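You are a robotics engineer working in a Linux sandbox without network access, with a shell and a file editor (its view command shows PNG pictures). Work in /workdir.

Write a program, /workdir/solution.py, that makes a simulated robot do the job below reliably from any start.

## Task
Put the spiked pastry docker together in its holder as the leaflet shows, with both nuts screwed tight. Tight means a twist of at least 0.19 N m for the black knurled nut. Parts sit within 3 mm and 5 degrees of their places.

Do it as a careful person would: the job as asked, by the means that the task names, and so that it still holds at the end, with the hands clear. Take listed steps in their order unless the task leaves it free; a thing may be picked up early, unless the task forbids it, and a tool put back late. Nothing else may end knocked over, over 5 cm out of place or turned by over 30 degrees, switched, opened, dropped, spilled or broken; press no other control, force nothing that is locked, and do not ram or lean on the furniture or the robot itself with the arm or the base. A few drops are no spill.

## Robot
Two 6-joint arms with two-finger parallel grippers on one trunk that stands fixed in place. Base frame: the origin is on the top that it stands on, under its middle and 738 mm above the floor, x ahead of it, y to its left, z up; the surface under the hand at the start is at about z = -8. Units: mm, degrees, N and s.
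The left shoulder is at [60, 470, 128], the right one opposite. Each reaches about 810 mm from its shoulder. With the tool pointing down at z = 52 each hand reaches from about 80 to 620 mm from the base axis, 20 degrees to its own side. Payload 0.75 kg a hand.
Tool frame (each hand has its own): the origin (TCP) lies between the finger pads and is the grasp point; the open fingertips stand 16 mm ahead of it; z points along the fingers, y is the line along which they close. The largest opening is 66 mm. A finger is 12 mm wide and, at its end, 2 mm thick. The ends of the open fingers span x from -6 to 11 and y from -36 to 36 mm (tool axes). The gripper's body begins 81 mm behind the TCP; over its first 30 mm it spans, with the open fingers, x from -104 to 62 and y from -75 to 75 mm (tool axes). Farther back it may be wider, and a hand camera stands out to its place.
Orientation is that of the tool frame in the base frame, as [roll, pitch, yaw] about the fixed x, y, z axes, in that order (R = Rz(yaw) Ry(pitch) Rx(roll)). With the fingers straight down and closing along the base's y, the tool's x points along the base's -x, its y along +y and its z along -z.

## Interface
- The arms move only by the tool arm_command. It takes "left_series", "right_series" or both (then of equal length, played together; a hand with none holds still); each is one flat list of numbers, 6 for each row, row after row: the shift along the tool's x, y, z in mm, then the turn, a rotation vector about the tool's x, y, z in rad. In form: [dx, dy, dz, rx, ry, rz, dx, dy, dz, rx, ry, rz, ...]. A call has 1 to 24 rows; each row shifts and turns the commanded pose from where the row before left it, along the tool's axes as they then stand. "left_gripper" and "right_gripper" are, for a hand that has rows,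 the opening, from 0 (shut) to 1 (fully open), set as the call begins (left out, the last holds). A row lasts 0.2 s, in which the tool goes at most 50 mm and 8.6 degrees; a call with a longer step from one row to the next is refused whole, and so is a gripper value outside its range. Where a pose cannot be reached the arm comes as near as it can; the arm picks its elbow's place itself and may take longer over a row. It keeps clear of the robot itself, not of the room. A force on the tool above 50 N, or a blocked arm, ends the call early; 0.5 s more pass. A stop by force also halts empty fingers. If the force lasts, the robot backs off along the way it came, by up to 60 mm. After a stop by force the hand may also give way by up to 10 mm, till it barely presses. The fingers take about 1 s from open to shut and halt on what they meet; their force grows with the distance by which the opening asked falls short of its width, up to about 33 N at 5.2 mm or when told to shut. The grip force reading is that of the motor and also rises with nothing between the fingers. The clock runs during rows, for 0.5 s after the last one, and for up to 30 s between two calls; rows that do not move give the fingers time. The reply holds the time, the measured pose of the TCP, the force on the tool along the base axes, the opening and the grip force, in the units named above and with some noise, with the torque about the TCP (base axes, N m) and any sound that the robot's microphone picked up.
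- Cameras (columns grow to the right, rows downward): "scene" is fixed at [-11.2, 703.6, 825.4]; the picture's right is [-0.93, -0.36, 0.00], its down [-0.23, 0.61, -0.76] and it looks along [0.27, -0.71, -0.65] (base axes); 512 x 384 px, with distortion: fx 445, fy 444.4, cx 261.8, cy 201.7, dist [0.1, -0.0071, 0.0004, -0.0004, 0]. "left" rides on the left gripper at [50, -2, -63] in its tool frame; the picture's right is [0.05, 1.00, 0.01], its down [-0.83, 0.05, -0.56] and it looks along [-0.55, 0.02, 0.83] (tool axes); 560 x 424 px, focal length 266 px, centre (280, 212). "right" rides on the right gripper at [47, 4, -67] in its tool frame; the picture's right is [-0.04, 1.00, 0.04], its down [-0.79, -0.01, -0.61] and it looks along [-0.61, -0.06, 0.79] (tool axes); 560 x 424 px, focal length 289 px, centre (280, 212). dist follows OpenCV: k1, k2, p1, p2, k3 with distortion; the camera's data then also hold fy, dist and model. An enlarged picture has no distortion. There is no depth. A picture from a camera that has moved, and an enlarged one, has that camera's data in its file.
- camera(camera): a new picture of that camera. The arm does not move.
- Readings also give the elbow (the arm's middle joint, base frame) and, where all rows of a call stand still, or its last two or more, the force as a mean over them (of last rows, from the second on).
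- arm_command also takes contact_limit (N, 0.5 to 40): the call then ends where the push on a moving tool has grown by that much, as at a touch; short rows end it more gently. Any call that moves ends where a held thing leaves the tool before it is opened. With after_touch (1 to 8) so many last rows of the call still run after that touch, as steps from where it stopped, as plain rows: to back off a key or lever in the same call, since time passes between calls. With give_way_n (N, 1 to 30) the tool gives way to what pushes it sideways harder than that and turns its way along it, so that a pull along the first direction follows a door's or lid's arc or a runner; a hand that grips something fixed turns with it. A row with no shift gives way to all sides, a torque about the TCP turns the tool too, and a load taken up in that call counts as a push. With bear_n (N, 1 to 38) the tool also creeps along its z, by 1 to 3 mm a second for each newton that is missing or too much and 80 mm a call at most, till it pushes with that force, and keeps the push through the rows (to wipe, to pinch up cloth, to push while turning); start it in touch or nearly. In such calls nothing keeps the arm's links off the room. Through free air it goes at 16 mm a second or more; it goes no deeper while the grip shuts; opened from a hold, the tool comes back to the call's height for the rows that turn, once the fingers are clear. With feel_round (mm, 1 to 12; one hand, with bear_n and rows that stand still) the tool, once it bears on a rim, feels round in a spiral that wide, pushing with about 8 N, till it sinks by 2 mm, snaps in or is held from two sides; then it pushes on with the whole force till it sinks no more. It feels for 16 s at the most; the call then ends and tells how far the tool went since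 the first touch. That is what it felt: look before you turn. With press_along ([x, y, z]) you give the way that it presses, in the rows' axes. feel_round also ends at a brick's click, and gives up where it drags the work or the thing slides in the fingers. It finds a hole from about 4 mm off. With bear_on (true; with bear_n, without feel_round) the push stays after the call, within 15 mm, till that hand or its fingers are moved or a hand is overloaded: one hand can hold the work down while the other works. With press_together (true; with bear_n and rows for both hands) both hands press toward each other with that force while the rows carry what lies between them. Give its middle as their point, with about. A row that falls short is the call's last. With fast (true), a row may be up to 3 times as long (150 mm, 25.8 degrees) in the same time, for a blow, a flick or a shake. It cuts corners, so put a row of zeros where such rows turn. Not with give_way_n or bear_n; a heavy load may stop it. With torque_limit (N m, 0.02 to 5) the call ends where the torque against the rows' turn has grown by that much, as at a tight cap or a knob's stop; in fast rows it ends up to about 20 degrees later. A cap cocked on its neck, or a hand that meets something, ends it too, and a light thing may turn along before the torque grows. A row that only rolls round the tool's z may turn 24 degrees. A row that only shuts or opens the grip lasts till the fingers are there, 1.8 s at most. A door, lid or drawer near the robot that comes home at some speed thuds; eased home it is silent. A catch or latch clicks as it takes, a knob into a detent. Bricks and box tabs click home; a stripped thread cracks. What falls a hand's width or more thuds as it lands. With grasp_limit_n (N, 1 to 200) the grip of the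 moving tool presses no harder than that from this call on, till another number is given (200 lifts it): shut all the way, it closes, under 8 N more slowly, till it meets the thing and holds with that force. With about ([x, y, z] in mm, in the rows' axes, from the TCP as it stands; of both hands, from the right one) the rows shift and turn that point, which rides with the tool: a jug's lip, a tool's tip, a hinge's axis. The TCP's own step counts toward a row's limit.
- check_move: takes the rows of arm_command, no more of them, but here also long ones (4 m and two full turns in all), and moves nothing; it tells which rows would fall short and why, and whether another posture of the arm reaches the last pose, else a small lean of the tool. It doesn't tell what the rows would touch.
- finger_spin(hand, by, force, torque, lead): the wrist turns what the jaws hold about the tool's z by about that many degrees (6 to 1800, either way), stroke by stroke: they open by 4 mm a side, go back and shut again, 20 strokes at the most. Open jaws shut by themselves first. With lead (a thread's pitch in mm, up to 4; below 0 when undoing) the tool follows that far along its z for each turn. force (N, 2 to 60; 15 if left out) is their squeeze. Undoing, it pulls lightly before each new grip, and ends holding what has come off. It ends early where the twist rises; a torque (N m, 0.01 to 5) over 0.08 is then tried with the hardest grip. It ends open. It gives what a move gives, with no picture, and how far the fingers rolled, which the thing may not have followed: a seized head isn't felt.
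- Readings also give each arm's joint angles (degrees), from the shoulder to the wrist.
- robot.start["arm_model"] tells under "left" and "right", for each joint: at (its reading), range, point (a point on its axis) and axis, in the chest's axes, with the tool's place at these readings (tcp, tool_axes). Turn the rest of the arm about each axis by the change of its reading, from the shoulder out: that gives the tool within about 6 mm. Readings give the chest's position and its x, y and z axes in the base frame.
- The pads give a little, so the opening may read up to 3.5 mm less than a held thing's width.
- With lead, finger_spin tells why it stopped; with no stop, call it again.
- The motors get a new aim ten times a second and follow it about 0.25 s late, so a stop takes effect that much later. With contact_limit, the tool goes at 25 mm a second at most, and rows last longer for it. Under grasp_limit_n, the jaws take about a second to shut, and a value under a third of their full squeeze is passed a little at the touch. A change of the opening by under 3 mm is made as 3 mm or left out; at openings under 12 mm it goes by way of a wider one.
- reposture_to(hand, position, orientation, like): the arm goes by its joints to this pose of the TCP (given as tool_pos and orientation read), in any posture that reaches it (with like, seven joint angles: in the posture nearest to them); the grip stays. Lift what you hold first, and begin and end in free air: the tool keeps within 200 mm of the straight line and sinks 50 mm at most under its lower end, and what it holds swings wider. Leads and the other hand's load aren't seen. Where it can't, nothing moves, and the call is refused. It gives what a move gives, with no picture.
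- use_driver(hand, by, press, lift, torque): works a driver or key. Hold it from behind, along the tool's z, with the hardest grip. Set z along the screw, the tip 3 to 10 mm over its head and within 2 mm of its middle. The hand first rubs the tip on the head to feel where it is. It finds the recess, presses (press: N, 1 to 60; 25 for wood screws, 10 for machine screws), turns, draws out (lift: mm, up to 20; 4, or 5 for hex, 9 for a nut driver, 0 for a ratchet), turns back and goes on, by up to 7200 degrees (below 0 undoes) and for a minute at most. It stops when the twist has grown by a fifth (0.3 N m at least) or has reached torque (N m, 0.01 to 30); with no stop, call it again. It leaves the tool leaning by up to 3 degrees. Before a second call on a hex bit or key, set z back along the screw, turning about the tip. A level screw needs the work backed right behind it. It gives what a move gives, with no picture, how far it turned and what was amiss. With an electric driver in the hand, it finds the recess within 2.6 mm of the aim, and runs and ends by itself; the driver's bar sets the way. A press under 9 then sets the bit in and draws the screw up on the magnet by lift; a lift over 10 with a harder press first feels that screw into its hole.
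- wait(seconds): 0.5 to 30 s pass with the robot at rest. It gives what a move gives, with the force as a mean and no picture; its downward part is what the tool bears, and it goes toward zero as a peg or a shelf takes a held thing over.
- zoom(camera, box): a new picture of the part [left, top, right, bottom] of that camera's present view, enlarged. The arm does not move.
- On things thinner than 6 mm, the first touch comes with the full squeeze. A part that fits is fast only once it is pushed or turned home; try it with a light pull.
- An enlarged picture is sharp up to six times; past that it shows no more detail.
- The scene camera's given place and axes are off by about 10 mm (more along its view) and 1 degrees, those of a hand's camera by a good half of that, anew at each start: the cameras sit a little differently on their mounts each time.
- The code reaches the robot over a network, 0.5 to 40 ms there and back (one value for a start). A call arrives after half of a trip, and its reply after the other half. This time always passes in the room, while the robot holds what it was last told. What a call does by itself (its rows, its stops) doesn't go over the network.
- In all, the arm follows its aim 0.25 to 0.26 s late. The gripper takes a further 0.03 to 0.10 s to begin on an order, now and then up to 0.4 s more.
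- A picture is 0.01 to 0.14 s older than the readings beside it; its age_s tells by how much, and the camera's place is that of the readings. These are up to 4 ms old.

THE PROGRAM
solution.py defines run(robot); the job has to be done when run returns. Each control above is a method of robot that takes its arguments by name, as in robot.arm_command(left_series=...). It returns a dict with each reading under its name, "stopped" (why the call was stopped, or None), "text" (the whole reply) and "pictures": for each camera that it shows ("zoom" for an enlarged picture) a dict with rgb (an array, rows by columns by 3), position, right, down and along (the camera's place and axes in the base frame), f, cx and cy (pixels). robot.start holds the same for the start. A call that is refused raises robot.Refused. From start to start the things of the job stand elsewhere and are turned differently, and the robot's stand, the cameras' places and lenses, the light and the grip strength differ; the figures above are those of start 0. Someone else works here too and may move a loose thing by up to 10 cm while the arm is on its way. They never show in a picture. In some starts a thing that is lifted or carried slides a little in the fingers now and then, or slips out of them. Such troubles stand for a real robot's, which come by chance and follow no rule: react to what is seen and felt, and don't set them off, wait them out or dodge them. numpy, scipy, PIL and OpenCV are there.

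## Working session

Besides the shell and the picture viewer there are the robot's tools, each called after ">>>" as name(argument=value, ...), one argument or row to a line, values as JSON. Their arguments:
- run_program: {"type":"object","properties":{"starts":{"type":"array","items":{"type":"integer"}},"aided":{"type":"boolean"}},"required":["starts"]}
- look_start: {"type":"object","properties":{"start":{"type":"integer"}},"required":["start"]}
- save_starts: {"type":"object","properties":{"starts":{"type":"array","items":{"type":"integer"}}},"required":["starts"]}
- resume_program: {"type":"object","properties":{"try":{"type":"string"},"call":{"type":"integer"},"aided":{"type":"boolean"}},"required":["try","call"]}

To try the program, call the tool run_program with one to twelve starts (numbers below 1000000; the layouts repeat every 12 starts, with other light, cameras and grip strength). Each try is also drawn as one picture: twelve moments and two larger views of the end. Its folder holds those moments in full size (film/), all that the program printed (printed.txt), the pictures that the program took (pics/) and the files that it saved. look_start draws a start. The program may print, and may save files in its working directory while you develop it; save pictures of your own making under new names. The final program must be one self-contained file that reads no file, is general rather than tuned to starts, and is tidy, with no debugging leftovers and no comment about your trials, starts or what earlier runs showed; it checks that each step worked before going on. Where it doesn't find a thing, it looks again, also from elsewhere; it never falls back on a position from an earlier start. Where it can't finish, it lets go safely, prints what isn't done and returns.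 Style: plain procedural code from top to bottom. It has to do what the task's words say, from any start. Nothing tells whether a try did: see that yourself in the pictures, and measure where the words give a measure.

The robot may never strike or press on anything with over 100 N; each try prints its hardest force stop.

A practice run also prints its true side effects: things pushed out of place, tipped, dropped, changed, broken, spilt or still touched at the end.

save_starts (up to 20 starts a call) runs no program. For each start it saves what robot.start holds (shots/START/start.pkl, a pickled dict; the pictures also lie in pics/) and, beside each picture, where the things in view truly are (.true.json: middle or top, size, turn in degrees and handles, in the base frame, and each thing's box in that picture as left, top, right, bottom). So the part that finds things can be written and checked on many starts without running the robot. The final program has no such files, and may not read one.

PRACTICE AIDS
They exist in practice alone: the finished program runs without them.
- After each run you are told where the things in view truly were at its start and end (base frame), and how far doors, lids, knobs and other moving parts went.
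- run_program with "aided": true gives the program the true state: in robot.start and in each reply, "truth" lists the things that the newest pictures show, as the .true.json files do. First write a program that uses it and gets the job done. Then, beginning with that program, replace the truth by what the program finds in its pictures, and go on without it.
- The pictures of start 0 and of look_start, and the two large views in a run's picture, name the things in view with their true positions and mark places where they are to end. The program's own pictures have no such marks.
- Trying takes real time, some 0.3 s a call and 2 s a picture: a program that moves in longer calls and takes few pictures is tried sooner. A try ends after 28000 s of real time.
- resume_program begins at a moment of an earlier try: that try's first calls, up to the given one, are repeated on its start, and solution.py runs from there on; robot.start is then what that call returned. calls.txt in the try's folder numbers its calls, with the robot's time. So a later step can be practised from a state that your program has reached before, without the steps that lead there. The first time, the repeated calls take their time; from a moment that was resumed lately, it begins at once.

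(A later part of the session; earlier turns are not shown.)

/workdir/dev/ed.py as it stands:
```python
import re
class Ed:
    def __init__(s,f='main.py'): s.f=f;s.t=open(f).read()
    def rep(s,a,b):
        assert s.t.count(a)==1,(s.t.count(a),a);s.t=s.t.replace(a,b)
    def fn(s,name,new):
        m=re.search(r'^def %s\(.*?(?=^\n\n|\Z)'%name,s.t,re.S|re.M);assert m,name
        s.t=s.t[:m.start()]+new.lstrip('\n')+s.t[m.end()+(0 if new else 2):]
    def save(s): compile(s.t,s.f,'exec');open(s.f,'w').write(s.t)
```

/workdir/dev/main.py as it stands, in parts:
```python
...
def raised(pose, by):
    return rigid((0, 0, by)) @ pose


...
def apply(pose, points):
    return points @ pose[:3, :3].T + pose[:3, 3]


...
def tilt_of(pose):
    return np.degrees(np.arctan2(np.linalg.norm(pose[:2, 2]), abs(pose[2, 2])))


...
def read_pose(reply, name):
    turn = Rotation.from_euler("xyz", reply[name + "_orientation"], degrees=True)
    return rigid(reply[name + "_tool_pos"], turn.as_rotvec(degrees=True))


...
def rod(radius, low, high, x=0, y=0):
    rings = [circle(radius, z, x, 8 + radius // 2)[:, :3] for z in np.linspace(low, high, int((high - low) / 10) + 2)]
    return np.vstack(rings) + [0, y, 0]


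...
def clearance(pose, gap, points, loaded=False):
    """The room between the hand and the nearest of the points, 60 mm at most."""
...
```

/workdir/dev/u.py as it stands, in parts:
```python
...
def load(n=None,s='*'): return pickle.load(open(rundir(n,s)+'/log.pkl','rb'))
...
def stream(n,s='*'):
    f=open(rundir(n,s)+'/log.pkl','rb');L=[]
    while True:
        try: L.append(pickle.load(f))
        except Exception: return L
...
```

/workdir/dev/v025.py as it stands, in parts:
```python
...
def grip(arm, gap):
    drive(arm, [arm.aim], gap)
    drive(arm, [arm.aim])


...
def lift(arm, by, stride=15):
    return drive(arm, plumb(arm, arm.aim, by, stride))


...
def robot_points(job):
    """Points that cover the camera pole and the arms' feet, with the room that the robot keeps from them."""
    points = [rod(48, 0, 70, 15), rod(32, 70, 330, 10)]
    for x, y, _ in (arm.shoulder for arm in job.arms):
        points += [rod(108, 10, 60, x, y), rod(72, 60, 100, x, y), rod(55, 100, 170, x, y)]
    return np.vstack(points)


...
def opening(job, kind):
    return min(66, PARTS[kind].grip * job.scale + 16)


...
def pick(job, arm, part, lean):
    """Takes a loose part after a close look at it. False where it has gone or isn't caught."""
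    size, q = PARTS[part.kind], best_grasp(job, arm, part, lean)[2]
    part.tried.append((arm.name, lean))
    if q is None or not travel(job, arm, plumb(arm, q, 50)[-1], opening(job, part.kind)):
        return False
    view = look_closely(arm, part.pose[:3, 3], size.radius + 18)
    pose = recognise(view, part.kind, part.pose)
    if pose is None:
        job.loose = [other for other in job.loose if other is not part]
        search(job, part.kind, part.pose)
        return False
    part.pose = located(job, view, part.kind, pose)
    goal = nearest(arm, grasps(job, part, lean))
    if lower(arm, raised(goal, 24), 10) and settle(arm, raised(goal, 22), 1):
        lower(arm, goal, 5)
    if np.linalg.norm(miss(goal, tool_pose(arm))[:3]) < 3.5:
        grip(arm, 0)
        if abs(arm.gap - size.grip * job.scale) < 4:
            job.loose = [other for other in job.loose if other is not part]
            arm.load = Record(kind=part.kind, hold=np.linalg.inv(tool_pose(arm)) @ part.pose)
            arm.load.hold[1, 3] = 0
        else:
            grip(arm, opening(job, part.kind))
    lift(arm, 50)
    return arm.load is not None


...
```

```bash
cd /workdir/dev && cat sum.py; cat notes.py; cat src/hook.py; python notes.py 25 48 676 720 | cut -c1-260
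```

```text
from u import *
import sys,re
for d in sorted(glob.glob('/workdir/runs/%03d_start*'%int(sys.argv[1]))):
    s=d.split('start')[-1]
    if len(sys.argv)>2 and s not in sys.argv[2].split(','): continue
    L=stream(int(sys.argv[1]),s);print('=====',s,end='');prev=None;tw=[]
    for l in L:
        if l['k']=='call' and l['n']=='arm_command':
            h='left' if 'left_series' in l['kw'] else 'right';r=l['r']
            tw.append(round(float(-Rot.from_euler('xyz',r[h+'_orientation'],degrees=True).as_matrix()[:,2]@r[h+'_torque']),2))
            for k in r:
                if 'reach' in k or k=='heard': print(f" [{l['c']} {r[k][:90]}]",end='')
            if np.linalg.norm(r[h+'_force'])>22: print(f" [{l['c']} F{np.linalg.norm(r[h+'_force']):.0f}]",end='')
        if l['k']!='note': continue
        t=re.sub(' +',' ',l['t']).strip();c=l['c']
        if t.startswith('scale') : print(' |',t[:t.index('>')+5],len(re.findall('<',t))-1,end='')
        elif t.startswith(('> mount','> screw')): print('\n',c,t[2:],end=':')
        elif t.startswith('> pick'): print(' pick',t.split()[2][0],re.search(r'<(\S+ \S+ \S+)',t)[1],end='')
        elif t.startswith('> '):
            if t.split()[1] not in ('inspect','stroke','survey','measure_frame'): print(' '+t.split()[1],end='')
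        elif t.startswith('< stroke'): print(' s%.2f'%np.median(tw[-10:]) if 'False' in t else f' TIGHT {tw[-8:]} fr {fr}',end='')
        elif t.startswith('< inspect'): print(' insp',re.sub(r' s\d.*| y\S+','',t[10:]),end='')
        elif t.startswith('< ') and 'False' in t: print(f' FAIL@{c}',end='')
        elif t.startswith('load'): print(' L' if 'True' in t else f' L?@{c}',end='')
        elif t.startswith(('lower False','settle False')): print(f' {t.split()[0]}!{c}',re.search(r'\[.*\]',t)[0],end='')
        elif t.startswith('travel') and 'False' in t: print(f' travel!{c}',end='')
        elif t.startswith(('STOP','cpu','*')): print(' ',c,t[:70],end='')
        if t.startswith('> stroke'): fr=t.split()[-1]
    print()
from u import *
import sys,re
L=stream(int(sys.argv[1]),sys.argv[2]);a=int(sys.argv[3]) if len(sys.argv)>3 else 0;b=int(sys.argv[4]) if len(sys.argv)>4 else 1e9
for l in L:
    if l['k']=='note' and a<=l['c']<=b: print(l['c'],int(l['time']),' '*l['d']+re.sub(' +',' ',l['t']))


# ---- development hook ----
import pickle as _pk, traceback as _tb, time as _tm
_F=open('log.pkl','wb');_N=[0,0,0.]
def _put(d): _pk.dump(d,_F);_F.flush()
def _fmt(x):
    if isinstance(x,np.ndarray) and x.shape==(4,4): return '<%.1f %.1f %.1f y%.0f t%.1f s%.3f>'%(*x[:3,3],yaw_of(x),tilt_of(x),scale_of(x))
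    if isinstance(x,Record): return getattr(x,'name','') or ((x.kind+_fmt(x.pose)) if hasattr(x,'kind') else '')
    if isinstance(x,(float,np.ndarray,np.floating)): return str(np.round(x,2)) if np.size(x)<30 else '..'
    if isinstance(x,(tuple,list)): return '('+' '.join(_fmt(y) for y in x)+')' if len(x)<9 else '..'
    return str(x)
def note(*a): _put(dict(k='note',c=_N[0],d=_N[1],time=_N[2],t=' '.join(_fmt(x) for x in a)))
def _pack(r):
    r=dict(r);r['pictures']={k:dict(p,rgb=cv2.imencode('.png',p['rgb'])[1]) for k,p in r.get('pictures',{}).items()};return r
class _Proxy:
    def __init__(s,r): s._r=r;s.start=r.start;s.Refused=r.Refused;_put(dict(k='start',r=_pack(r.start)))
    def __getattr__(s,n):
        def f(**kw):
            if _N[0]>1700: raise KeyboardInterrupt
            r=getattr(s._r,n)(**kw);_N[0]+=1;_N[2]=r.get('time',_N[2]);_put(dict(k='call',c=_N[0],n=n,kw=kw,r=_pack(r)))
            if r.get('stopped'): note('STOPPED',r['stopped'])
            return r
        return f
def _wrap(name,after=None):
    g=globals()[name]
    def f(*a,**k):
        if after is None: note('>',name,*a)
        _N[1]+=1
        try: r=g(*a,**k)
        finally: _N[1]-=1
        if after is None: note('<',name,r)
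        else: after(r,*a,**k)
        return r
    globals()[name]=f
def _state(job): return dict(errors=[a.errors for a in job.arms],scale=job.scale,frame=job.frame,loose=[vars(p) for p in job.loose],mounted=[vars(p) for p in job.mounted],fixed=job.fixed,clutter=job.clutter,aim=[a.aim for a in job.arms])
for _n in 'survey measure_frame search pick put_down thread inspect mount screw stroke'.split(): _wrap(_n)
def _sv(r,job,*a):
    _put(dict(k='job',c=_N[0],job=_state(job)))
    if not a: note('scale',job.scale,'frame',job.frame,len(job.sightings),*job.loose)
for _n in 'survey measure_frame mount screw'.split(): _wrap(_n,_sv)
_wrap('make_view',lambda v,*a: setattr(v,'c',_N[0]))
_wrap('fit',lambda r,views,kind,pose,spread: _put(dict(k='fit',c=_N[0],views=[dict(c=v.c,pose=v.pose,focal=v.focal,centre=v.centre,q=v.q,gap=v.gap,arm=v.arm.name,tool=tool_pose(v.arm,v.q)) for v in views],kind=kind,guess=pose,spread=spread,pose=r[0],support=r[1],by=[f.name for f in _tb.extract_stack() if f.name not in('f','run')])))
_wrap('check_load',lambda r,arm: note('load',r,arm.load.hold,'at',tool_pose(arm)@arm.load.hold,'gap',arm.gap))
_wrap('settle',lambda r,arm,g,*w: note('settle',r,miss(g,tool_pose(arm))[:3],'push',arm.push))
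_wrap('lower',lambda r,arm,g,w: note('lower',r,miss(g,tool_pose(arm))[:3],'push',arm.push))
_wrap('travel',lambda r,job,arm,*a: (r and job.frame is None) or note('travel',arm.name,r,tool_pose(arm),np.degrees(arm.q).round()))
_run=run
def run(robot):
    np.set_printoptions(precision=2,suppress=True,linewidth=200)
    try: _run(_Proxy(robot))
    except KeyboardInterrupt: print('call limit')
    finally: note('cpu',_tm.process_time())
676 625   < inspect <288.1 -113.3 90.6 y-90 t3.3 s0.939>
676 625  < mount None
676 625  > mount wheel 0 112
676 625   > pick right wheel<283.6 -335.4 16.0 y21 t0.0 s0.938> 0
677 629    travel right True <288.8 -328.6 66.3 y-113 t1.0 s1.000> [ 32. -7. 132. -1. 55. -39.]
683 634    lower True [0.16 1.07 0.49] push 2.4
684 634    settle True [0.86 0.19 0.12] push 2.3
689 638    lower True [ 0.39 -0.66 0.18] push 2.6
694 644   < pick False
694 644   > pick right wheel<283.6 -335.3 15.0 y21 t0.0 s0.939> -12
695 646    travel right True <287.9 -334.1 65.2 y-68 t11.5 s1.000> [ 22. -7. 134. 14. 55. -102.]
696 646    > search wheel <283.6 -335.3 15.0 y21 t0.0 s0.939>
697 651     travel right True <227.4 -386.2 208.3 y-139 t0.5 s1.000> [ 26. -33. 125. -0. 88. -18.]
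700 651    < search True
700 651   < pick False
700 651   > pick right wheel<248.1 -424.4 15.0 y21 t0.0 s0.939> 0
701 654    travel right True <260.2 -419.9 69.8 y-158 t0.9 s1.000> [ 14. -19. 144. -0. 56. -11.]
706 658    lower True [-0.14 0.75 0.84] push 2.6
706 658    settle True [-0.14 0.75 -1.16] push 2.6
711 661    lower True [ 0.42 -0.44 -0.05] push 2.6
714 665   < pick True
714 665   > thread right <288.2 -112.5 105.1 y-90 t0.0 s0.939>
715 669    travel right True <290.0 -113.3 161.9 y-119 t0.8 s1.000> [56. 15. 85. 0. 82. -8.]
716 669    load True <2.0 0.1 2.2 y-180 t0.6 s0.939> at <288.9 -115.0 159.8 y60 t1.1 s0.939> gap 45.8
720 673    lower True [ 0.84 -0.54 0.25] push 3.3
```

```bash
cd /workdir/dev && cat calls.py; cat tr.py; cat u.py; ls /workdir; ls /workdir/tries 2>/dev/null | tail -12; nproc; free -g
```

```text
from u import *
import sys
exec(open('main.py').read())
L=stream(int(sys.argv[1]),sys.argv[2]);cmd={h:read_pose(L[0]['r'],h) for h in ('left','right')}
for l in L:
    if l['k']=='call' and l['n']=='arm_command':
        h='left' if 'left_series' in l['kw'] else 'right';R=np.reshape(l['kw'][h+'_series'],(-1,6));r=l['r'];c=l['c'];n=len(R);old=cmd[h]
        for x in R: cmd[h]=cmd[h]@rigid(x[:3],np.degrees(x[3:]))
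        P=read_pose(r,h);m=miss(cmd[h],P)
        if eval(sys.argv[3]): print(c,h[0],n,'step',miss(cmd[h],old)[:3].round(1),'at',P[:3,3],'cmd-at',m[:3].round(1),np.degrees(m[3:]).round(1),'F',r[h+'_force'],'tw %.2f'%(-P[:3,2]@r[h+'_torque']),'g',r[h+'_finger_gap'],r['stopped'] or '',*([r[h+'_joint angles']] if len(sys.argv)>4 else []))
from u import *
import sys
L=stream(int(sys.argv[1]),sys.argv[2])
for l in L:
    if l['k']=='call' and l['r'].get('truth') and l['n']!='arm_command' and eval(sys.argv[3],dict(c=l['c'])):
        print(l['c'],[(t['name'].split()[-1],t.get('centre'),t.get('tilt'),t.get('foot_top_z')) for t in l['r']['truth'] if eval(sys.argv[4],dict(n=t['name'],z=t.get('centre',[0]*3)[2]))])
import pickle, numpy as np, cv2, glob, json, os
from PIL import Image
from scipy.spatial.transform import Rotation as Rot
np.set_printoptions(precision=2,suppress=True,linewidth=170)
def rundir(n=None,s='*'):
    if n is None: return sorted(glob.glob('/workdir/runs/*'))[-1]
    return glob.glob('/workdir/runs/%03d_start%s'%(n,s))[0]
def load(n=None,s='*'): return pickle.load(open(rundir(n,s)+'/log.pkl','rb'))
def mont(ims,cols=3,w=None,out='/workdir/dev/a.png',labels=None):
    ims=[i if i.ndim==3 else np.dstack([i]*3) for i in ims]
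    if w is None: w=ims[0].shape[1]
    h=int(ims[0].shape[0]*w/ims[0].shape[1])
    ims=[cv2.resize(np.ascontiguousarray(i).astype(np.uint8),(w,h),interpolation=cv2.INTER_AREA if i.shape[1]>w else cv2.INTER_CUBIC) for i in ims]
    for k,i in enumerate(ims): cv2.putText(i,str(k if labels is None else labels[k]),(3,15),0,0.5,(255,255,0),1)
    while len(ims)%cols: ims.append(np.zeros_like(ims[0]))
    Image.fromarray(np.vstack([np.hstack(ims[i:i+cols]) for i in range(0,len(ims),cols)])).save(out)
if os.path.exists('/workdir/dev/a.png'): os.remove('/workdir/dev/a.png')
def unpack(r):
    r=dict(r);r['pictures']={k:dict(p,rgb=cv2.imdecode(p['rgb'],1)) for k,p in r['pictures'].items()};return r
def overlay(G,view,kind,pose,k=1):
    im=cv2.resize((255*(view.rgb/255.)**.7).astype(np.uint8),None,fx=k,fy=k,interpolation=cv2.INTER_CUBIC)
    c=G['outline'](kind,G['apply'](np.linalg.inv(pose),view.pose[:3,3]))
    for u in G['project'](view,G['apply'](pose,c[:,:3])): cv2.circle(im,tuple(int(x) for x in np.clip(((u+.5)*k-.5)*8,-1e5,1e5)),8,(0,255,0),-1,cv2.LINE_AA,3)
    return im
def stream(n,s='*'):
    f=open(rundir(n,s)+'/log.pkl','rb');L=[]
    while True:
        try: L.append(pickle.load(f))
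        except Exception: return L
def fitview(G,L,v):
    l=[l for l in L if l['k']=='call' and l['c']==v['c']][0];p=list(unpack(l['r'])['pictures'].values())[0]
    V=G['Record'](rgb=p['rgb'],truth=l['r'].get('truth'),**v)
    V.free=np.pad(np.ones(np.subtract(V.rgb.shape[:2], 8), np.uint8), 4)
    for side in (-1, 1):
        px=G['project'](V,G['apply'](V.tool,(G['FINGER_CORNERS']+[0,V.gap/2,0])*[1,side,1]));cv2.fillConvexPoly(V.free,cv2.convexHull(px.astype(np.int32)),0)
    return V
class Replay:
    Refused=KeyError
    def __init__(s,L): s.start=unpack(L[0]['r']);s.it=iter([l for l in L if l['k']=='call'])
    def __getattr__(s,n):
        if n.startswith('__'): raise AttributeError
        def f(**kw):
            l=next(s.it);assert l['n']==n,(l['c'],l['n'],n);return unpack(l['r'])
        return f
dev
pics
runs
shots
solution.py
start0
2
               total        used        free      shared  buff/cache   available
Mem:               3           0           3           0           0           3
Swap:              0           0           0
```

```bash
cd /workdir/dev && python calls.py 25 48 "683<=c<=697"; python tr.py 25 48 "670<c<705" "'wheel' in n and z<20"; python - <<'E'
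from u import *
L=stream(25,48)
for l in L:
    if l['k']=='call' and 689<=l['c']<=694: print(l['c'],l['r']['text'][:600].replace('\n',' | '))
E
```

```text
683 r 1 step [-0.4  0.5 -1.4] at [ 284.1 -336.5   33.3] cmd-at [-5.6 -2.6 -0.6] [ 0.1  1.1 -1.1] F [0.0, 1.3, 2.4] tw -0.07 g 61.9 
684 r 1 step [ 0.1  0.7 -0. ] at [ 283.4 -335.6   31.6] cmd-at [-4.7 -2.7  1. ] [-0.   0.9 -1.2] F [-0.4, 1.4, 2.3] tw -0.02 g 61.9 
685 r 1 step [ 0.6  0.1 -5. ] at [ 285.2 -335.5   27.5] cmd-at [-5.9 -2.7  0.2] [-0.   0.7 -1.1] F [-1.8, -0.6, 1.5] tw -0.02 g 61.9 
686 r 1 step [-0.7  0.  -4.9] at [ 285.6 -335.4   23.7] cmd-at [-7.  -2.8 -0.9] [-0.1  1.  -1. ] F [1.0, 0.4, 3.0] tw -0.00 g 61.9 
687 r 1 step [-1.  -0.1 -4.9] at [ 285.  -335.8   17.6] cmd-at [-7.4 -2.5  0.3] [ 0.2  1.  -1. ] F [0.5, 0.5, 3.1] tw -0.02 g 61.9 
688 r 1 step [-0.5  0.2 -4.9] at [ 283.5 -335.4   11.7] cmd-at [-6.5 -2.6  1.3] [ 0.   0.9 -0.9] F [-0.5, 0.0, 1.9] tw -0.02 g 61.9 
689 r 1 step [ 0.5  0.  -1.9] at [ 283.8 -334.7    9.7] cmd-at [-6.3 -3.3  1.4] [-0.1  0.7 -0.9] F [0.4, 0.8, 2.6] tw -0.05 g 61.9 
690 r 1 step [0. 0. 0.] at [ 283.8 -334.9    8.9] cmd-at [-6.3 -3.1  2.2] [-0.1  0.9 -0.9] F [1.2, 1.6, 1.2] tw -0.04 g 0.0 
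691 r 1 step [0. 0. 0.] at [ 283.8 -334.9    8.9] cmd-at [-6.3 -3.1  2.2] [-0.1  0.9 -0.9] F [1.1, 1.2, 1.9] tw -0.09 g 0.0 
692 r 1 step [0. 0. 0.] at [ 265.4 -327.8   10.2] cmd-at [ 12.1 -10.2   0.9] [ 0.  -1.8 -1.8] F [-23.1, 3.4, 25.7] tw -0.09 g 57.6 
693 r 1 step [0. 0. 0.] at [ 265.4 -327.8   10.1] cmd-at [ 12.1 -10.2   1. ] [ 0.  -1.8 -1.8] F [-23.1, 3.1, 25.8] tw -0.08 g 57.6 
694 r 4 step [ 0.1 -0.1 49.8] at [ 276.6 -339.2   51.5] cmd-at [1.  1.1 9.4] [ 0.7 -0.5 -1. ] F [-0.4, 1.0, -3.7] tw -0.09 g 61.8 
695 r 8 step [5.  1.  0.3] at [ 286.8 -336.    57.9] cmd-at [-4.2 -1.1  3.3] [ 0.4  0.2 -1.2] F [1.7, 1.7, -1.7] tw 0.01 g 61.8 
697 r 19 step [-61.2 -51.7 141. ] at [ 226.6 -388.5  200.5] cmd-at [-5.1 -0.3  1.7] [ 0.2  0.4 -1.1] F [3.6, 0.3, 2.3] tw 0.06 g 65.7 
673 [('wheel', [290.0, -114.0, 17.0], 0, [9.0, 24.0]), ('wheel', [283.0, -336.0, 0.0], 0, [-8.0, 7.0])]
676 [('wheel', [290.0, -114.0, 17.0], 0, [9.0, 24.0]), ('wheel', [283.0, -336.0, 0.0], 0, [-8.0, 7.0])]
678 [('wheel', [290.0, -114.0, 17.0], 0, [9.0, 24.0]), ('wheel', [283.0, -336.0, 0.0], 0, [-8.0, 7.0])]
696 [('wheel', [290.0, -114.0, 17.0], 0, [9.0, 24.0]), ('wheel', [246.0, -425.0, 0.0], 0, [-8.0, 7.0])]
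698 [('wheel', [290.0, -114.0, 17.0], 0, [9.0, 24.0]), ('wheel', [246.0, -425.0, 0.0], 0, [-8.0, 7.0])]
699 [('wheel', [290.0, -114.0, 17.0], 0, [9.0, 24.0]), ('wheel', [246.0, -425.0, 0.0], 0, [-8.0, 7.0])]
700 [('wheel', [290.0, -114.0, 17.0], 0, [9.0, 24.0]), ('wheel', [246.0, -425.0, 0.0], 0, [-8.0, 7.0])]
702 [('wheel', [290.0, -114.0, 17.0], 0, [9.0, 24.0]), ('wheel', [246.0, -425.0, 0.0], 0, [-8.0, 7.0])]
689 time: 638.6 | left_tool_pos: [292.9, 508.5, 301.8] | left_orientation: [-180.0, 5.0, -170.2] | left_force: [4.6, -0.2, 3.1] | left_torque: [-0.01, 0.09, 0.08] | left_finger_gap: 35.1 | left_grasp_force: 0.1 | left_joint angles: [-9.3, -24.8, 0.0, 100.2, 0.0, 99.7, 0.4] | left_elbow: [-10.8, 457.8, 425.0] | right_tool_pos: [283.8, -334.7, 9.7] | right_orientation: [178.3, -0.9, -110.5] | right_force: [0.4, 0.8, 2.6] | right_torque: [-0.05, 0.08, -0.05] | right_finger_gap: 61.9 | right_grasp_force: 0.1 | right_joint angles: [30.6, 0.5, 0.0, 136.2, 1.1, 45.1, -39.7] | right_elbow: [112.9, -438.1, 428.1] | right joints allow a tur
690 time: 640.1 | left_tool_pos: [292.8, 508.5, 301.8] | left_orientation: [-180.0, 5.0, -170.2] | left_force: [3.5, -0.7, 3.6] | left_mean force: [3.93, -0.28, 3.24] | left_torque: [-0.03, 0.05, 0.09] | left_finger_gap: 35.1 | left_grasp_force: 0.0 | left_joint angles: [-9.3, -24.8, 0.0, 100.2, 0.0, 99.7, 0.4] | left_elbow: [-10.8, 457.8, 425.0] | right_tool_pos: [283.8, -334.9, 8.9] | right_orientation: [178.4, -0.8, -110.5] | right_force: [1.2, 1.6, 1.2] | right_mean force: [0.93, 1.2, 2.18] | right_torque: [-0.06, 0.07, -0.04] | right_finger_gap: 0.0 | right_grasp_force: 25.8 | right_joint angles: [30.6, 0.5, 0.0, 136.4, 1.1, 
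691 time: 640.8 | left_tool_pos: [292.8, 508.5, 301.8] | left_orientation: [-180.0, 5.0, -170.2] | left_force: [3.6, 0.6, 3.7] | left_mean force: [4.24, -0.69, 3.56] | left_torque: [-0.04, 0.06, 0.08] | left_finger_gap: 35.1 | left_grasp_force: 0.0 | left_joint angles: [-9.3, -24.8, 0.0, 100.2, 0.0, 99.7, 0.4] | left_elbow: [-10.8, 457.8, 425.0] | right_tool_pos: [283.8, -334.9, 8.9] | right_orientation: [178.4, -0.8, -110.5] | right_force: [1.1, 1.2, 1.9] | right_mean force: [0.98, 1.43, 2.18] | right_torque: [-0.04, 0.04, -0.09] | right_finger_gap: 0.0 | right_grasp_force: 25.9 | right_joint angles: [30.6, 0.5, 0.0, 136.4, 1.1, 
692 time: 642.4 | left_tool_pos: [292.8, 508.5, 301.8] | left_orientation: [-180.0, 5.0, -170.2] | left_force: [4.3, 0.1, 3.8] | left_mean force: [4.08, -0.53, 3.51] | left_torque: [-0.04, 0.05, 0.06] | left_finger_gap: 35.1 | left_grasp_force: 0.1 | left_joint angles: [-9.3, -24.8, 0.0, 100.2, 0.0, 99.7, 0.4] | left_elbow: [-10.8, 457.8, 425.0] | right_tool_pos: [265.4, -327.8, 10.2] | right_orientation: [176.0, -1.9, -109.5] | right_force: [-23.1, 3.4, 25.7] | right_mean force: [-13.56, 2.12, 15.9] | right_torque: [-0.15, -0.56, -0.07] | right_finger_gap: 57.6 | right_grasp_force: 0.1 | right_joint angles: [33.1, -0.2, 0.0, 137.
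693 time: 643.1 | left_tool_pos: [292.8, 508.5, 301.8] | left_orientation: [-180.0, 5.0, -170.2] | left_force: [4.0, -1.1, 2.9] | left_mean force: [4.05, -0.47, 3.34] | left_torque: [-0.05, 0.05, 0.06] | left_finger_gap: 35.1 | left_grasp_force: 0.0 | left_joint angles: [-9.3, -24.8, 0.0, 100.2, 0.0, 99.7, 0.4] | left_elbow: [-10.8, 457.8, 425.0] | right_tool_pos: [265.4, -327.8, 10.1] | right_orientation: [176.0, -1.9, -109.5] | right_force: [-23.1, 3.1, 25.8] | right_mean force: [-23.38, 3.21, 25.77] | right_torque: [-0.13, -0.59, -0.07] | right_finger_gap: 57.6 | right_grasp_force: 0.1 | right_joint angles: [33.1, -0.2, 0.0, 13
694 time: 644.4 | left_tool_pos: [292.8, 508.5, 301.8] | left_orientation: [-180.0, 5.0, -170.2] | left_force: [4.9, -1.1, 3.5] | left_torque: [-0.02, 0.05, 0.06] | left_finger_gap: 35.1 | left_grasp_force: 0.0 | left_joint angles: [-9.3, -24.8, 0.0, 100.2, 0.0, 99.7, 0.4] | left_elbow: [-10.8, 457.8, 425.0] | right_tool_pos: [276.6, -339.2, 51.5] | right_orientation: [177.5, -2.1, -110.4] | right_force: [-0.4, 1.0, -3.7] | right_torque: [0.05, -0.05, -0.09] | right_finger_gap: 61.8 | right_grasp_force: 0.0 | right_joint angles: [30.6, -6.4, 0.0, 133.7, 0.7, 56.0, -39.4] | right_elbow: [82.0, -457.2, 432.9] | right joints allow a 
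```

```bash
cd /workdir/dev && python notes.py 25 47 372 425 | cut -c1-200 | grep -v settle; python notes.py 25 47 550 590 | cut -c1-200| grep -v settle;  python calls.py 25 47 "c in (381,382,393,394,405,406,417,418,558,559,571,572,585,586,587)" q | cut -c1-220
```

```text
372 356   < inspect <316.4 -96.0 63.3 y-97 t2.1 s1.064>
372 356  < mount None
372 356  > mount spacer 0 70
372 356   > pick right spacer<167.0 -328.4 10.0 y-0 t0.0 s1.064> 0
373 361    travel right True <166.3 -326.2 67.1 y-30 t0.9 s1.000> [ 55. -24. 149. -3. 56. -95.]
377 364    lower True [-0.24 0.02 -0.14] push 2.3
383 368    lower False [-0.32 -0.04 -5.3 ] push 1.6
384 369   < pick False
384 369   > pick right spacer<167.0 -328.3 10.6 y-0 t0.0 s1.064> -12
385 372    travel right True <166.6 -328.5 68.8 y-45 t11.8 s1.000> [ 41. -24. 149. 11. 57. -102.]
390 375    lower True [0.12 0.37 0.72] push 3.0
395 379    lower False [-0.18 1.02 -8.94] push 1.6
396 381   < pick False
396 381   > pick right spacer<166.8 -328.4 10.6 y-0 t0.0 s1.064> 12
397 383    travel right True <161.2 -327.1 67.8 y-30 t12.1 s1.000> [ 69. -23. 149. -17. 58. -73.]
402 387    lower True [-0.53 -0.04 0.24] push 2.6
406 390    lower False [ 0.21 -0.21 -9.73] push 0.9
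407 391   < pick False
407 391   > pick right spacer<166.8 -328.5 10.6 y-0 t0.0 s1.064> 0
408 394    travel right True <163.5 -326.0 68.0 y-45 t0.1 s1.000> [ 56. -24. 148. -3. 57. -80.]
413 397    lower True [-0.2 -0.31 0.25] push 2.4
419 402    lower False [ 0. 0.78 -4.26] push 2.5
420 403   < pick False
420 403   > pick left spacer<178.4 145.6 10.0 y-1 t0.0 s1.064> 0
422 411     travel right True <291.3 -509.5 308.6 y170 t5.2 s1.000> [-10. -25. 101. -0. 100. -1.]
423 417    travel left True <181.2 142.1 67.3 y104 t1.0 s1.000> [ 72. 7. 115. -4. 58. -5.]
550 552   < inspect <316.1 -95.4 90.9 y-96 t1.0 s1.064>
550 552  < mount None
550 552  > mount spacer 0 96
550 552   > pick right spacer<167.0 -328.6 10.6 y-0 t0.0 s1.064> -12
551 556    travel right True <167.3 -330.3 67.5 y-46 t11.7 s1.000> [ 41. -24. 149. 11. 57. -102.]
555 559    lower True [-0.28 0.23 -0.21] push 1.0
560 563    lower False [-0.1 -0.56 -8.34] push 2.4
561 564   < pick False
561 564   > pick right spacer<167.1 -328.3 10.6 y-0 t0.0 s1.064> -24
562 566    travel right True <168.9 -331.0 69.6 y-30 t23.7 s1.000> [ 30. -16. 145. 20. 66. -132.]
567 569    lower True [-0.66 -0.04 0.09] push 2.6
573 574    lower False [ 0.06 0.1 -4.8 ] push 2.0
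574 575   < pick False
574 575   > pick right spacer<167.0 -328.5 10.6 y-0 t0.0 s1.064> 24
575 579    travel right True <161.0 -323.4 67.0 y-46 t24.1 s1.000> [ 79. -14. 145. -25. 66. -44.]
580 583    lower True [0.38 0.55 0.2 ] push 2.8
585 587    lower True [-0.05 -0.77 -0.44] push 1.7
588 590   < pick True
588 590   > thread right <316.0 -96.2 102.2 y-96 t0.0 s1.064>
589 594    travel right True <308.8 -90.1 177.3 y-66 t24.7 s1.000> [ 66. 32. 60. -22. 106. -52.]
590 594    load True <6.4 0.3 9.6 y-48 t23.8 s1.064> at <312.6 -99.1 171.2 y-20 t1.4 s1.064> gap 21.6
381 r 1 step [-0.4 -0.3 -5. ] at [ 167.4 -328.9   12.3] cmd-at [-3.7 -2.1 -0.2] [-0.3  0.8  0.4] F [0.1, 0.2, 3.2] tw -0.06 g 37.0  [55.2, -15.4, 0.0, 153.0, -3.3, 43.3, -94.4]
382 r 1 step [-0.3 -0.2 -4.5] at [ 167.4 -328.9   12.2] cmd-at [-4.  -2.3 -4.6] [-0.3  0.9  0.7] F [0.2, 0.1, 2.7] tw -0.04 g 37.0  [55.2, -15.4, 0.0, 153.0, -3.3, 43.3, -94.4]
393 r 1 step [-0.7 -0.1 -4.9] at [ 167.4 -332.8   16.7] cmd-at [-4.5 -0.8 -5.1] [0.  1.1 1. ] F [0.6, 0.6, 2.8] tw -0.06 g 37.0  [40.8, -16.4, 0.0, 153.4, 13.6, 45.7, -106.0]
394 r 1 step [-0.3  0.4 -4.9] at [ 167.5 -332.7   16.2] cmd-at [-4.8 -0.5 -9.5] [0.2 1.1 1.4] F [0.4, 1.0, 2.8] tw -0.06 g 37.0  [40.8, -16.3, 0.0, 153.4, 13.6, 45.6, -106.0]
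405 r 1 step [-0.2  0.5 -5.1] at [ 165.8 -325.4   18.2] cmd-at [ -4.5   0.9 -11. ] [0.6 1.  1.3] F [0.0, 0.2, 1.6] tw 0.03 g 37.0  [69.5, -15.6, 0.0, 153.1, -19.8, 46.3, -69.0]
406 r 1 step [-0.1 -0.2 -5. ] at [ 165.7 -325.4   17.9] cmd-at [ -4.5   0.7 -15.6] [0.6 1.  1.1] F [0.5, 1.0, 0.9] tw 0.04 g 37.0  [69.5, -15.6, 0.0, 153.2, -19.8, 46.1, -69.0]
417 r 1 step [-0.1  0.5 -5. ] at [ 167.9 -329.    11.3] cmd-at [ -4.9   0.2 -16.6] [0.6 0.9 1.2] F [2.0, -0.8, 2.8] tw 0.05 g 37.0  [55.3, -15.2, 0.0, 153.0, -3.5, 43.1, -79.6]
418 r 1 step [-0.4  0.2 -3.8] at [ 167.9 -329.    11.3] cmd-at [ -5.3   0.3 -20.4] [0.7 1.  1.3] F [1.0, -0.2, 3.0] tw 0.06 g 37.0  [55.3, -15.2, 0.0, 153.0, -3.5, 43.1, -79.6]
558 r 1 step [-0.1 -0.4 -5. ] at [ 167.4 -331.2   17. ] cmd-at [ -4.9   0.3 -19.1] [0.7 1.  1.2] F [-0.4, 1.5, 2.7] tw -0.05 g 37.5  [40.8, -16.2, 0.0, 153.2, 14.1, 45.8, -107.1]
559 r 1 step [-0.1 -0.4 -5. ] at [ 167.5 -331.2   15.7] cmd-at [ -5.2  -0.1 -22.8] [0.5 1.  1. ] F [0.4, 1.0, 2.0] tw -0.09 g 37.5  [40.8, -15.9, 0.0, 153.2, 14.2, 45.3, -107.3]
571 r 1 step [-0.3  0.1 -4.9] at [ 168.6 -334.1   13.6] cmd-at [ -5.1   0.5 -24.5] [0.7 1.3 1.2] F [-0.6, 0.1, 4.2] tw -0.06 g 37.5  [30.3, -7.6, 0.0, 149.3, 22.8, 53.9, -138.5]
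572 r 1 step [-0.3 -0.2 -4.5] at [ 168.3 -334.3   13. ] cmd-at [ -5.1   0.5 -28.5] [0.6 1.2 1. ] F [-0.2, 0.4, 2.7] tw -0.08 g 37.5  [30.3, -7.4, 0.0, 149.3, 22.9, 53.7, -138.7]
585 r 1 step [-0.1 -0.2 -3.5] at [ 166.  -319.5    9.3] cmd-at [ -4.6   1.  -27.8] [0.7 0.9 0.5] F [0.0, 1.9, 1.7] tw 0.04 g 37.5  [79.0, -4.6, 0.0, 148.7, -28.3, 53.0, -37.9]
586 r 1 step [0. 0. 0.] at [ 166.2 -320.     8.9] cmd-at [ -4.8   1.5 -27.4] [0.5 1.2 1.1] F [0.4, 1.0, 3.5] tw 0.04 g 21.6  [79.0, -4.6, 0.0, 148.8, -28.4, 53.0, -37.2]
587 r 1 step [0. 0. 0.] at [ 166.2 -320.     8.9] cmd-at [ -4.8   1.5 -27.4] [0.5 1.2 1.1] F [-0.2, 0.2, 2.5] tw 0.05 g 21.6  [79.0, -4.6, 0.0, 148.8, -28.4, 53.0, -37.2]
```

```bash
cd /workdir/dev && python - <<'E'
import json,glob,collections
C=collections.Counter()
for f in glob.glob('/workdir/shots/*/**/*scene*.true.json',recursive=True):
    for t in json.load(open(f)) if isinstance(json.load(open(f)),list) else json.load(open(f)).get('things',[]):
        C[(t['name'],t.get('tilt'))]+=1
print(C)
E
ls /workdir/shots | head -50 | tr '\n' ' '; cat t12.py
```

```text
Counter({('spiked wheel', 0): 80, ('blue spacer', 0): 60, ('black knurled nut', 0): 40, ('side arm', 0): 20, ('docker frame', 0): 17, ('brass thumb nut', 0): 13, ('chestnut paste roll', 0): 11, ('clear barrel', 0): 11, ('red seal ring', None): 10, ('paste board', 0): 9, ('docker leaflet', 0): 8, ('short rest', 0): 7, ('piston', 0): 7, ('round knob', 0): 6, ('guide bush', 0): 4, ('press base', 0): 4, ('press leaflet', 0): 4, ('catch cup', 0): 4, ('perforated die', 0): 2})
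0 1 10 11 12 13 14 15 16 17 18 19 2 3 4 5 6 7 8 9 from u import *
import time,sys
exec(open('main.py').read())
def job_from(run,s,k=1):
    L=stream(run,s);R=Replay(L);J=[l for l in L if l['k']=='job'][k]['job']
    job=Record(arms=[make_arm(R,n) for n in('right','left')],sightings=[],scale=J['scale'],frame=J['frame'],loose=[Record(**dict(p,tried=[])) for p in J['loose']],mounted=[Record(**p) for p in J['mounted']],fixed=J['fixed'],clutter=J['clutter'])
    job.fixed=np.r_[job.fixed,robot_points(job)]
    for a,e in zip(job.arms,J['errors']): a.errors=e
    return job
if __name__=='__main__':
  for run,s in eval(sys.argv[1]):
    job=job_from(run,s)
    for kind,x,top in [(k,0,BAR_TOP+h) for k,h in zip(STACK,np.cumsum([PARTS[k].height for k in STACK]))]+[('side arm',30,122),('nut',0,136),('nut',60,136)]:
        t=time.time();arm,part,lean,taker=choose(job,kind,on_frame(job,x,top));a,b=best_grasp(job,arm,part,lean)[0],reach_cost(job,arm,kind,on_frame(job,x,top),lean)
        if a+b>8: print(s,kind,arm.name,part.pose[:2,3].round(),lean,taker and taker.name,'%.0f %.0f'%(a,b),[round(best_grasp(job,arm,part,l)[0],0).__float__() for l in LEANS])
        job.loose=[p for p in job.loose if p is not part]
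```

```bash
cd /workdir/dev && cat > t20.py <<'E'
from u import *
import sys,re
exec(open('main.py').read())
rows=[]
for d in sorted(glob.glob('/workdir/runs/0[23]*_start*')):
    n=int(d.split('/')[-1][:3]);s=d.split('start')[-1]
    if n<21 or not os.path.exists(d+'/log.pkl'): continue
    L=stream(n,s)
    if not L or not isinstance(L[0],dict): continue
    for l in L:
        if l['k']=='call' and l['n']=='arm_command':
            h='left' if 'left_series' in l['kw'] else 'right';r=l['r'];P=read_pose(r,h);sh=np.array([60,470*(1 if h=='left' else -1),128.])
            hit=any('would meet' in str(v) for v in r.values())
            if np.linalg.norm(P[:2,3]-sh[:2])<230:
                loc=apply(np.linalg.inv(P),sh)
                rows.append((n,s,l['c'],hit,P,sh,r[h+'_joint angles'],r[h+'_finger_gap']))
                if hit: print(n,s,l['c'],'r',np.linalg.norm(P[:2,3]-sh[:2]).round(),'z',P[2,3],'shoulder in tool',loc.round(),'tilt',round(tilt_of(P)),r[h+'_joint angles'],[v for k,v in r.items() if 'reach' in k][0][14:70])
pickle.dump(rows,open('near.pk','wb'))
print(len(rows))
E
python t20.py
```

```text
22 36 639 r 154.0 z 89.1 shoulder in tool [ 30. 151. -38.] tilt 1 [54.1, -34.1, 0.0, 147.9, -0.9, 66.6, -77.5] : the arm would meet the robot's body; short by 13.0 mm 
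22 36 643 r 149.0 z 72.3 shoulder in tool [ 35. 146. -53.] tilt 1 [54.4, -32.8, 0.0, 150.7, 0.0, 63.2, -76.6] the arm would meet the robot's body; short by 4.0 mm and
22 36 647 r 148.0 z 74.0 shoulder in tool [ 36. 144. -51.] tilt 1 [54.4, -33.4, 0.0, 150.7, 0.0, 63.7, -76.2] the arm would meet the robot's body; short by 5.0 mm and
22 36 651 r 149.0 z 72.9 shoulder in tool [ 36. 145. -52.] tilt 1 [54.3, -33.1, 0.0, 150.7, 0.4, 63.4, -76.5] the arm would meet the robot's body; short by 5.0 mm and
22 36 655 r 149.0 z 72.5 shoulder in tool [ 35. 145. -53.] tilt 1 [53.8, -33.0, 0.0, 150.8, 0.3, 63.1, -76.8] the arm would meet the robot's body; short by 5.0 mm and
22 36 659 r 147.0 z 75.5 shoulder in tool [ 36. 143. -50.] tilt 1 [54.3, -33.8, 0.0, 150.6, 0.3, 64.2, -76.3] the arm would meet the robot's body; short by 5.0 mm and
22 36 663 r 148.0 z 72.7 shoulder in tool [ 35. 145. -53.] tilt 1 [53.7, -33.2, 0.0, 150.8, 0.3, 63.2, -76.9] the arm would meet the robot's body; short by 4.0 mm and
22 36 667 r 149.0 z 71.7 shoulder in tool [ 35. 146. -53.] tilt 1 [54.2, -32.6, 0.0, 150.8, 0.0, 63.1, -76.7] the arm would meet the robot's body; short by 5.0 mm and
22 36 671 r 149.0 z 71.3 shoulder in tool [ 36. 145. -54.] tilt 1 [54.0, -32.7, 0.0, 150.9, 0.3, 62.9, -76.5] the arm would meet the robot's body; short by 5.0 mm and
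22 36 675 r 148.0 z 73.1 shoulder in tool [ 37. 145. -52.] tilt 1 [54.5, -33.1, 0.0, 150.7, 0.3, 63.4, -76.2] the arm would meet the robot's body; short by 3.0 mm and
22 36 679 r 149.0 z 71.5 shoulder in tool [ 36. 146. -54.] tilt 1 [54.5, -32.6, 0.0, 150.8, 0.0, 62.9, -76.2] the arm would meet the robot's body; short by 6.0 mm and
22 36 683 r 149.0 z 71.9 shoulder in tool [ 36. 145. -53.] tilt 1 [54.5, -32.8, 0.0, 150.8, 0.0, 63.1, -76.2] the arm would meet the robot's body; short by 3.0 mm and
22 37 530 r 132.0 z 100.1 shoulder in tool [114.  73.  -4.] tilt 11 [15.4, -31.8, 0.0, 145.0, -2.9, 77.4, -27.9] : the arm would meet the robot's body; short by 4.0 mm a
22 38 348 r 151.0 z 87.8 shoulder in tool [106. 108. -38.] tilt 2 [33.9, -34.6, 0.0, 148.4, -1.5, 66.9, -43.3] : the arm would meet the robot's body; short by 20.0 mm 
22 38 575 r 148.0 z 99.4 shoulder in tool [102. 108. -25.] tilt 2 [32.7, -35.8, 0.0, 146.7, -0.9, 70.5, -45.4] : the arm would meet the robot's body; short by 15.0 mm 
22 38 576 r 147.0 z 97.7 shoulder in tool [103. 106. -27.] tilt 2 [33.3, -35.9, 0.0, 147.1, -1.3, 70.3, -44.0] the arm would meet the robot's body; short by 16.0 mm an
22 38 577 r 147.0 z 97.7 shoulder in tool [103. 106. -27.] tilt 2 [33.3, -35.9, 0.0, 147.1, -1.3, 70.3, -44.0] the arm would meet the robot's body; short by 16.0 mm an
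22 38 578 r 147.0 z 97.7 shoulder in tool [103. 106. -27.] tilt 2 [33.3, -35.9, 0.0, 147.1, -1.3, 70.3, -44.0] the arm would meet the robot's body; short by 16.0 mm an
22 38 579 r 147.0 z 97.7 shoulder in tool [103. 106. -27.] tilt 2 [33.3, -35.9, 0.0, 147.1, -1.3, 70.3, -44.0] the arm would meet the robot's body; short by 16.0 mm an
22 38 580 r 147.0 z 97.7 shoulder in tool [103. 106. -27.] tilt 2 [33.3, -35.9, 0.0, 147.1, -1.3, 70.3, -44.0] the arm would meet the robot's body; short by 16.0 mm an
22 38 581 r 147.0 z 97.7 shoulder in tool [103. 106. -27.] tilt 2 [33.3, -35.9, 0.0, 147.1, -1.3, 70.3, -44.0] the arm would meet the robot's body; short by 16.0 mm an
22 38 582 r 148.0 z 94.1 shoulder in tool [103. 107. -31.] tilt 1 [33.0, -35.6, 0.0, 147.7, -0.9, 69.0, -45.1] the arm would meet the robot's body; short by 11.0 mm an
22 38 583 r 148.0 z 94.0 shoulder in tool [103. 107. -31.] tilt 1 [33.0, -35.6, 0.0, 147.7, -0.9, 69.0, -45.1] the arm would meet the robot's body; short by 14.0 mm an
22 38 584 r 148.0 z 93.9 shoulder in tool [103. 107. -31.] tilt 1 [33.0, -35.6, 0.0, 147.7, -0.9, 69.0, -45.1] the arm would meet the robot's body; short by 14.0 mm an
22 38 585 r 148.0 z 93.9 shoulder in tool [103. 107. -31.] tilt 1 [33.0, -35.6, 0.0, 147.7, -0.9, 69.0, -45.1] the arm would meet the robot's body; short by 14.0 mm an
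22 38 586 r 148.0 z 93.9 shoulder in tool [103. 107. -31.] tilt 1 [33.0, -35.6, 0.0, 147.7, -0.9, 69.0, -45.1] the arm would meet the robot's body; short by 14.0 mm an
25 47 382 r 177.0 z 12.2 shoulder in tool [ -24.  177. -113.] tilt 2 [55.2, -15.4, 0.0, 153.0, -3.3, 43.3, -94.4] the arm would meet the robot's body; short by 4.0 mm and
25 47 394 r 174.0 z 16.2 shoulder in tool [  -4.  175. -110.] tilt 10 [40.8, -16.3, 0.0, 153.4, 13.6, 45.6, -106.0] the arm would meet the robot's body; short by 4.0 mm and
25 47 406 r 179.0 z 17.9 shoulder in tool [   0.  178. -113.] tilt 14 [69.5, -15.6, 0.0, 153.2, -19.8, 46.1, -69.0] the arm would meet the robot's body; short by 5.0 mm and
25 47 418 r 178.0 z 11.3 shoulder in tool [  21.  178. -114.] tilt 3 [55.3, -15.2, 0.0, 153.0, -3.5, 43.1, -79.6] the arm would meet the robot's body; short by 4.0 mm and
25 47 559 r 176.0 z 15.7 shoulder in tool [  -6.  176. -111.] tilt 10 [40.8, -15.9, 0.0, 153.2, 14.2, 45.3, -107.3] the arm would meet the robot's body; short by 4.0 mm and
25 47 572 r 174.0 z 13.0 shoulder in tool [-75. 172. -90.] tilt 23 [30.3, -7.4, 0.0, 149.3, 22.9, 53.7, -138.7] the arm would meet the robot's body; short by 5.0 mm and
444
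```

```bash
cd /workdir/dev && cat > t21.py <<'E'
from u import *
exec(open('main.py').read())
rows=pickle.load(open('near.pk','rb'))
for name,R in dict(old=[(108,10,60),(72,60,100),(55,100,170)],a=[(108,10,85),(72,85,170)],b=[(100,10,85),(68,85,190)],c=[(104,10,80),(66,80,185)]).items():
    out=[]
    for n,s,c,hit,P,sh,q,g in rows:
        pts=np.vstack([rod(r,a,b,sh[0],sh[1]) for r,a,b in R])
        out.append((clearance(raised(P,6),g,pts),hit,n,s,c))
    print(name,'hits',sorted({round(o[0]) for o in out if o[1]}))
    bad={(o[2],o[3]) for o in out if o[1]}
    print('   free',[(round(o[0]),o[2],o[3],o[4]) for o in sorted(out) if not o[1] and ((o[2],o[3]) not in bad or (o[3]=='47' and o[4]>575))][:14])
E
python t21.py; python t12.py "[(22,36),(22,37),(22,38),(25,47)]"
```

```text
old hits [11, 12, 19, 20, 21, 22, 24, 25, 28, 29, 30]
   free [(9, 25, '48', 759), (9, 25, '48', 757), (10, 25, '48', 758), (11, 25, '48', 756), (12, 25, '48', 549), (12, 25, '48', 550), (12, 25, '48', 755), (13, 25, '48', 548), (13, 25, '48', 547), (15, 25, '48', 207), (15, 25, '48', 546), (15, 25, '48', 752), (15, 25, '48', 754), (16, 25, '48', 760)]
a hits [0, 1, 2, 3, 5, 6, 7, 8]
   free [(3, 25, '48', 207), (6, 25, '47', 586), (6, 25, '47', 587), (7, 25, '47', 585), (8, 25, '47', 584), (8, 21, '6', 640), (8, 21, '6', 641), (8, 21, '6', 639), (8, 25, '48', 759), (9, 25, '48', 757), (9, 21, '6', 637), (9, 21, '6', 638), (9, 25, '48', 758), (9, 25, '48', 752)]
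b hits [2, 3, 4, 5, 6, 7, 9, 10, 11, 12, 13, 14]
   free [(11, 25, '48', 207), (13, 25, '47', 586), (13, 25, '47', 587), (14, 25, '47', 585), (14, 25, '47', 584), (15, 25, '48', 759), (15, 25, '48', 757), (16, 25, '48', 758), (16, 25, '48', 755), (16, 25, '48', 756), (16, 21, '6', 640), (16, 21, '6', 641), (16, 21, '6', 639), (17, 21, '6', 637)]
c hits [3, 4, 5, 6, 10, 11, 12, 13, 14]
   free [(8, 25, '48', 207), (10, 25, '48', 757), (10, 25, '48', 759), (12, 25, '48', 758), (12, 25, '47', 586), (12, 25, '47', 587), (12, 21, '6', 640), (12, 21, '6', 641), (12, 25, '47', 585), (13, 21, '6', 639), (13, 25, '48', 752), (13, 21, '6', 637), (13, 21, '6', 638), (13, 25, '48', 754)]
36 spacer left [428.  98.] 0 right 0 inf [0.0, 9.0, 8.0, 33.0, 32.0, 65.0, 65.0]
36 wheel right [ 227. -402.] 0 None 9 0 [9.0, 10.0, 22.0, 38.0, 42.0, 72.0, 77.0]
36 spacer right [ 336. -253.] -12 None 40 8 [65.0, 68.0, 40.0, inf, 61.0, inf, 90.0]
36 wheel right [ 284. -335.] 0 None 15 0 [15.0, 52.0, 12.0, 33.0, 34.0, 65.0, 67.0]
36 side arm right [ 147. -348.] 12 None 71 9 [inf, 71.0, inf, 53.0, 63.0, 65.0, 69.0]
37 wheel right [ 223. -118.] 12 None 15 8 [inf, 15.0, inf, 34.0, 58.0, 66.0, 65.0]
37 wheel left [520. 123.] -12 None 8 25 [8.0, 9.0, 8.0, 33.0, 32.0, 65.0, 65.0]
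37 wheel left [349. 161.] -12 None 8 25 [0.0, 8.0, 8.0, 32.0, 33.0, 64.0, 67.0]
37 spacer right [ 187. -456.] 24 None 43 32 [inf, 71.0, inf, 43.0, inf, 75.0, inf]
37 wheel left [267. 136.] -12 None 8 25 [0.0, 8.0, 8.0, 32.0, 33.0, 64.0, 65.0]
38 wheel right [ 384. -182.] 0 None 11 0 [11.0, 67.0, 50.0, 76.0, 48.0, 106.0, 111.0]
38 wheel right [316.  78.] -12 None 10 8 [inf, 13.0, 10.0, 33.0, 32.0, 65.0, 65.0]
38 wheel right [ 186. -391.] 12 None 21 8 [inf, 21.0, inf, 90.0, inf, inf, 118.0]
47 wheel right [ 240. -132.] 12 None 10 8 [32.0, 10.0, 63.0, 34.0, 54.0, 66.0, 66.0]
47 spacer left [178. 146.] 0 right 0 inf [0.0, 8.0, 8.0, 32.0, 33.0, 64.0, 66.0]
47 wheel right [312.  97.] 12 None 26 8 [inf, 26.0, inf, 36.0, 32.0, 66.0, 64.0]
```

```bash
cd /workdir/dev && python - <<'E'
from ed import *
e=Ed()
e.rep("[rod(108, 10, 60, x, y), rod(72, 60, 100, x, y), rod(55, 100, 170, x, y)]","[rod(110, 10, 85, x, y), rod(72, 85, 180, x, y)]")
e.rep("""        else:
            grip(arm, opening(job, part.kind))
    lift(arm, 50)""","""        elif arm.gap > 4:
            grip(arm, opening(job, part.kind))
    lift(arm, 50)""")
e.save()
E
python t12.py "[(22,36),(22,37),(22,38),(22,39),(25,47),(25,48),(21,6)]"
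```

```text
36 spacer left [428.  98.] 0 right 0 inf [0.0, 9.0, 8.0, 33.0, 32.0, 65.0, 65.0]
36 wheel right [ 284. -335.] 0 None 15 0 [15.0, 52.0, 15.0, 33.0, 34.0, 75.0, 98.0]
36 spacer right [ 336. -253.] -12 None 40 8 [65.0, 68.0, 40.0, inf, 61.0, inf, 90.0]
36 wheel right [ 227. -402.] 12 None 8 8 [19.0, 8.0, 30.0, 32.0, 36.0, 64.0, 70.0]
36 side arm right [ 147. -348.] 24 None 67 33 [inf, inf, inf, 67.0, inf, 66.0, 74.0]
37 wheel right [ 223. -118.] 12 None 15 8 [inf, 15.0, inf, 34.0, 58.0, 66.0, 65.0]
37 wheel left [520. 123.] -12 None 8 25 [8.0, 9.0, 8.0, 33.0, 32.0, 65.0, 65.0]
37 wheel left [349. 161.] -12 None 8 25 [0.0, 8.0, 8.0, 32.0, 33.0, 64.0, 67.0]
37 spacer right [ 187. -456.] 34 right 127 65 [inf, inf, inf, inf, inf, 127.0, inf]
37 wheel left [267. 136.] -12 None 8 25 [0.0, 8.0, 8.0, 32.0, 33.0, 64.0, 65.0]
38 wheel right [ 384. -182.] 0 None 11 0 [11.0, 67.0, 50.0, 76.0, 48.0, 106.0, 111.0]
38 wheel right [316.  78.] -12 None 10 8 [inf, 13.0, 10.0, 33.0, 32.0, 65.0, 65.0]
38 wheel right [ 186. -391.] -34 right 135 65 [inf, inf, inf, inf, inf, inf, 135.0]
39 wheel right [285. -28.] 0 None 9 0 [9.0, 9.0, 28.0, 37.0, 34.0, 115.0, 78.0]
39 wheel left [387. 113.] 0 right 0 inf [0.0, 8.0, 8.0, 32.0, 32.0, 64.0, 65.0]
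39 spacer right [ 375. -167.] -24 None 76 32 [inf, inf, inf, inf, 76.0, inf, 105.0]
39 wheel left [242. 125.] 0 right 0 inf [0.0, 8.0, 8.0, 32.0, 32.0, 64.0, 65.0]
47 spacer right [ 167. -328.] 0 None 10 0 [10.0, 8.0, 11.0, 32.0, 35.0, 65.0, 67.0]
47 wheel right [ 240. -132.] 12 None 10 8 [32.0, 10.0, 63.0, 34.0, 54.0, 66.0, 66.0]
47 spacer left [178. 146.] 0 right 0 inf [0.0, 8.0, 8.0, 32.0, 33.0, 64.0, 66.0]
47 wheel right [312.  97.] 12 None 26 8 [inf, 26.0, inf, 36.0, 32.0, 66.0, 64.0]
48 spacer left [428.  98.] 0 right 0 inf [0.0, 9.0, 8.0, 33.0, 32.0, 65.0, 65.0]
48 wheel right [ 284. -335.] 0 None 17 0 [17.0, 54.0, 13.0, 33.0, 34.0, 69.0, 99.0]
48 spacer right [ 336. -253.] -12 None 43 8 [inf, 71.0, 43.0, inf, 65.0, inf, 94.0]
48 wheel right [ 226. -402.] 12 None 9 8 [22.0, 9.0, 34.0, 32.0, 37.0, 65.0, 70.0]
48 side arm right [ 147. -349.] 24 None 73 33 [inf, inf, inf, 73.0, inf, 68.0, 77.0]
6 wheel left [208. 164.] 12 None 8 22 [0.0, 8.0, 8.0, 32.0, 33.0, 64.0, 66.0]
6 wheel left [334. 118.] 12 None 8 22 [0.0, 8.0, 8.0, 32.0, 33.0, 65.0, 66.0]
6 side arm right [ 213. -402.] 12 None 9 9 [inf, 9.0, inf, 33.0, inf, 65.0, inf]
```

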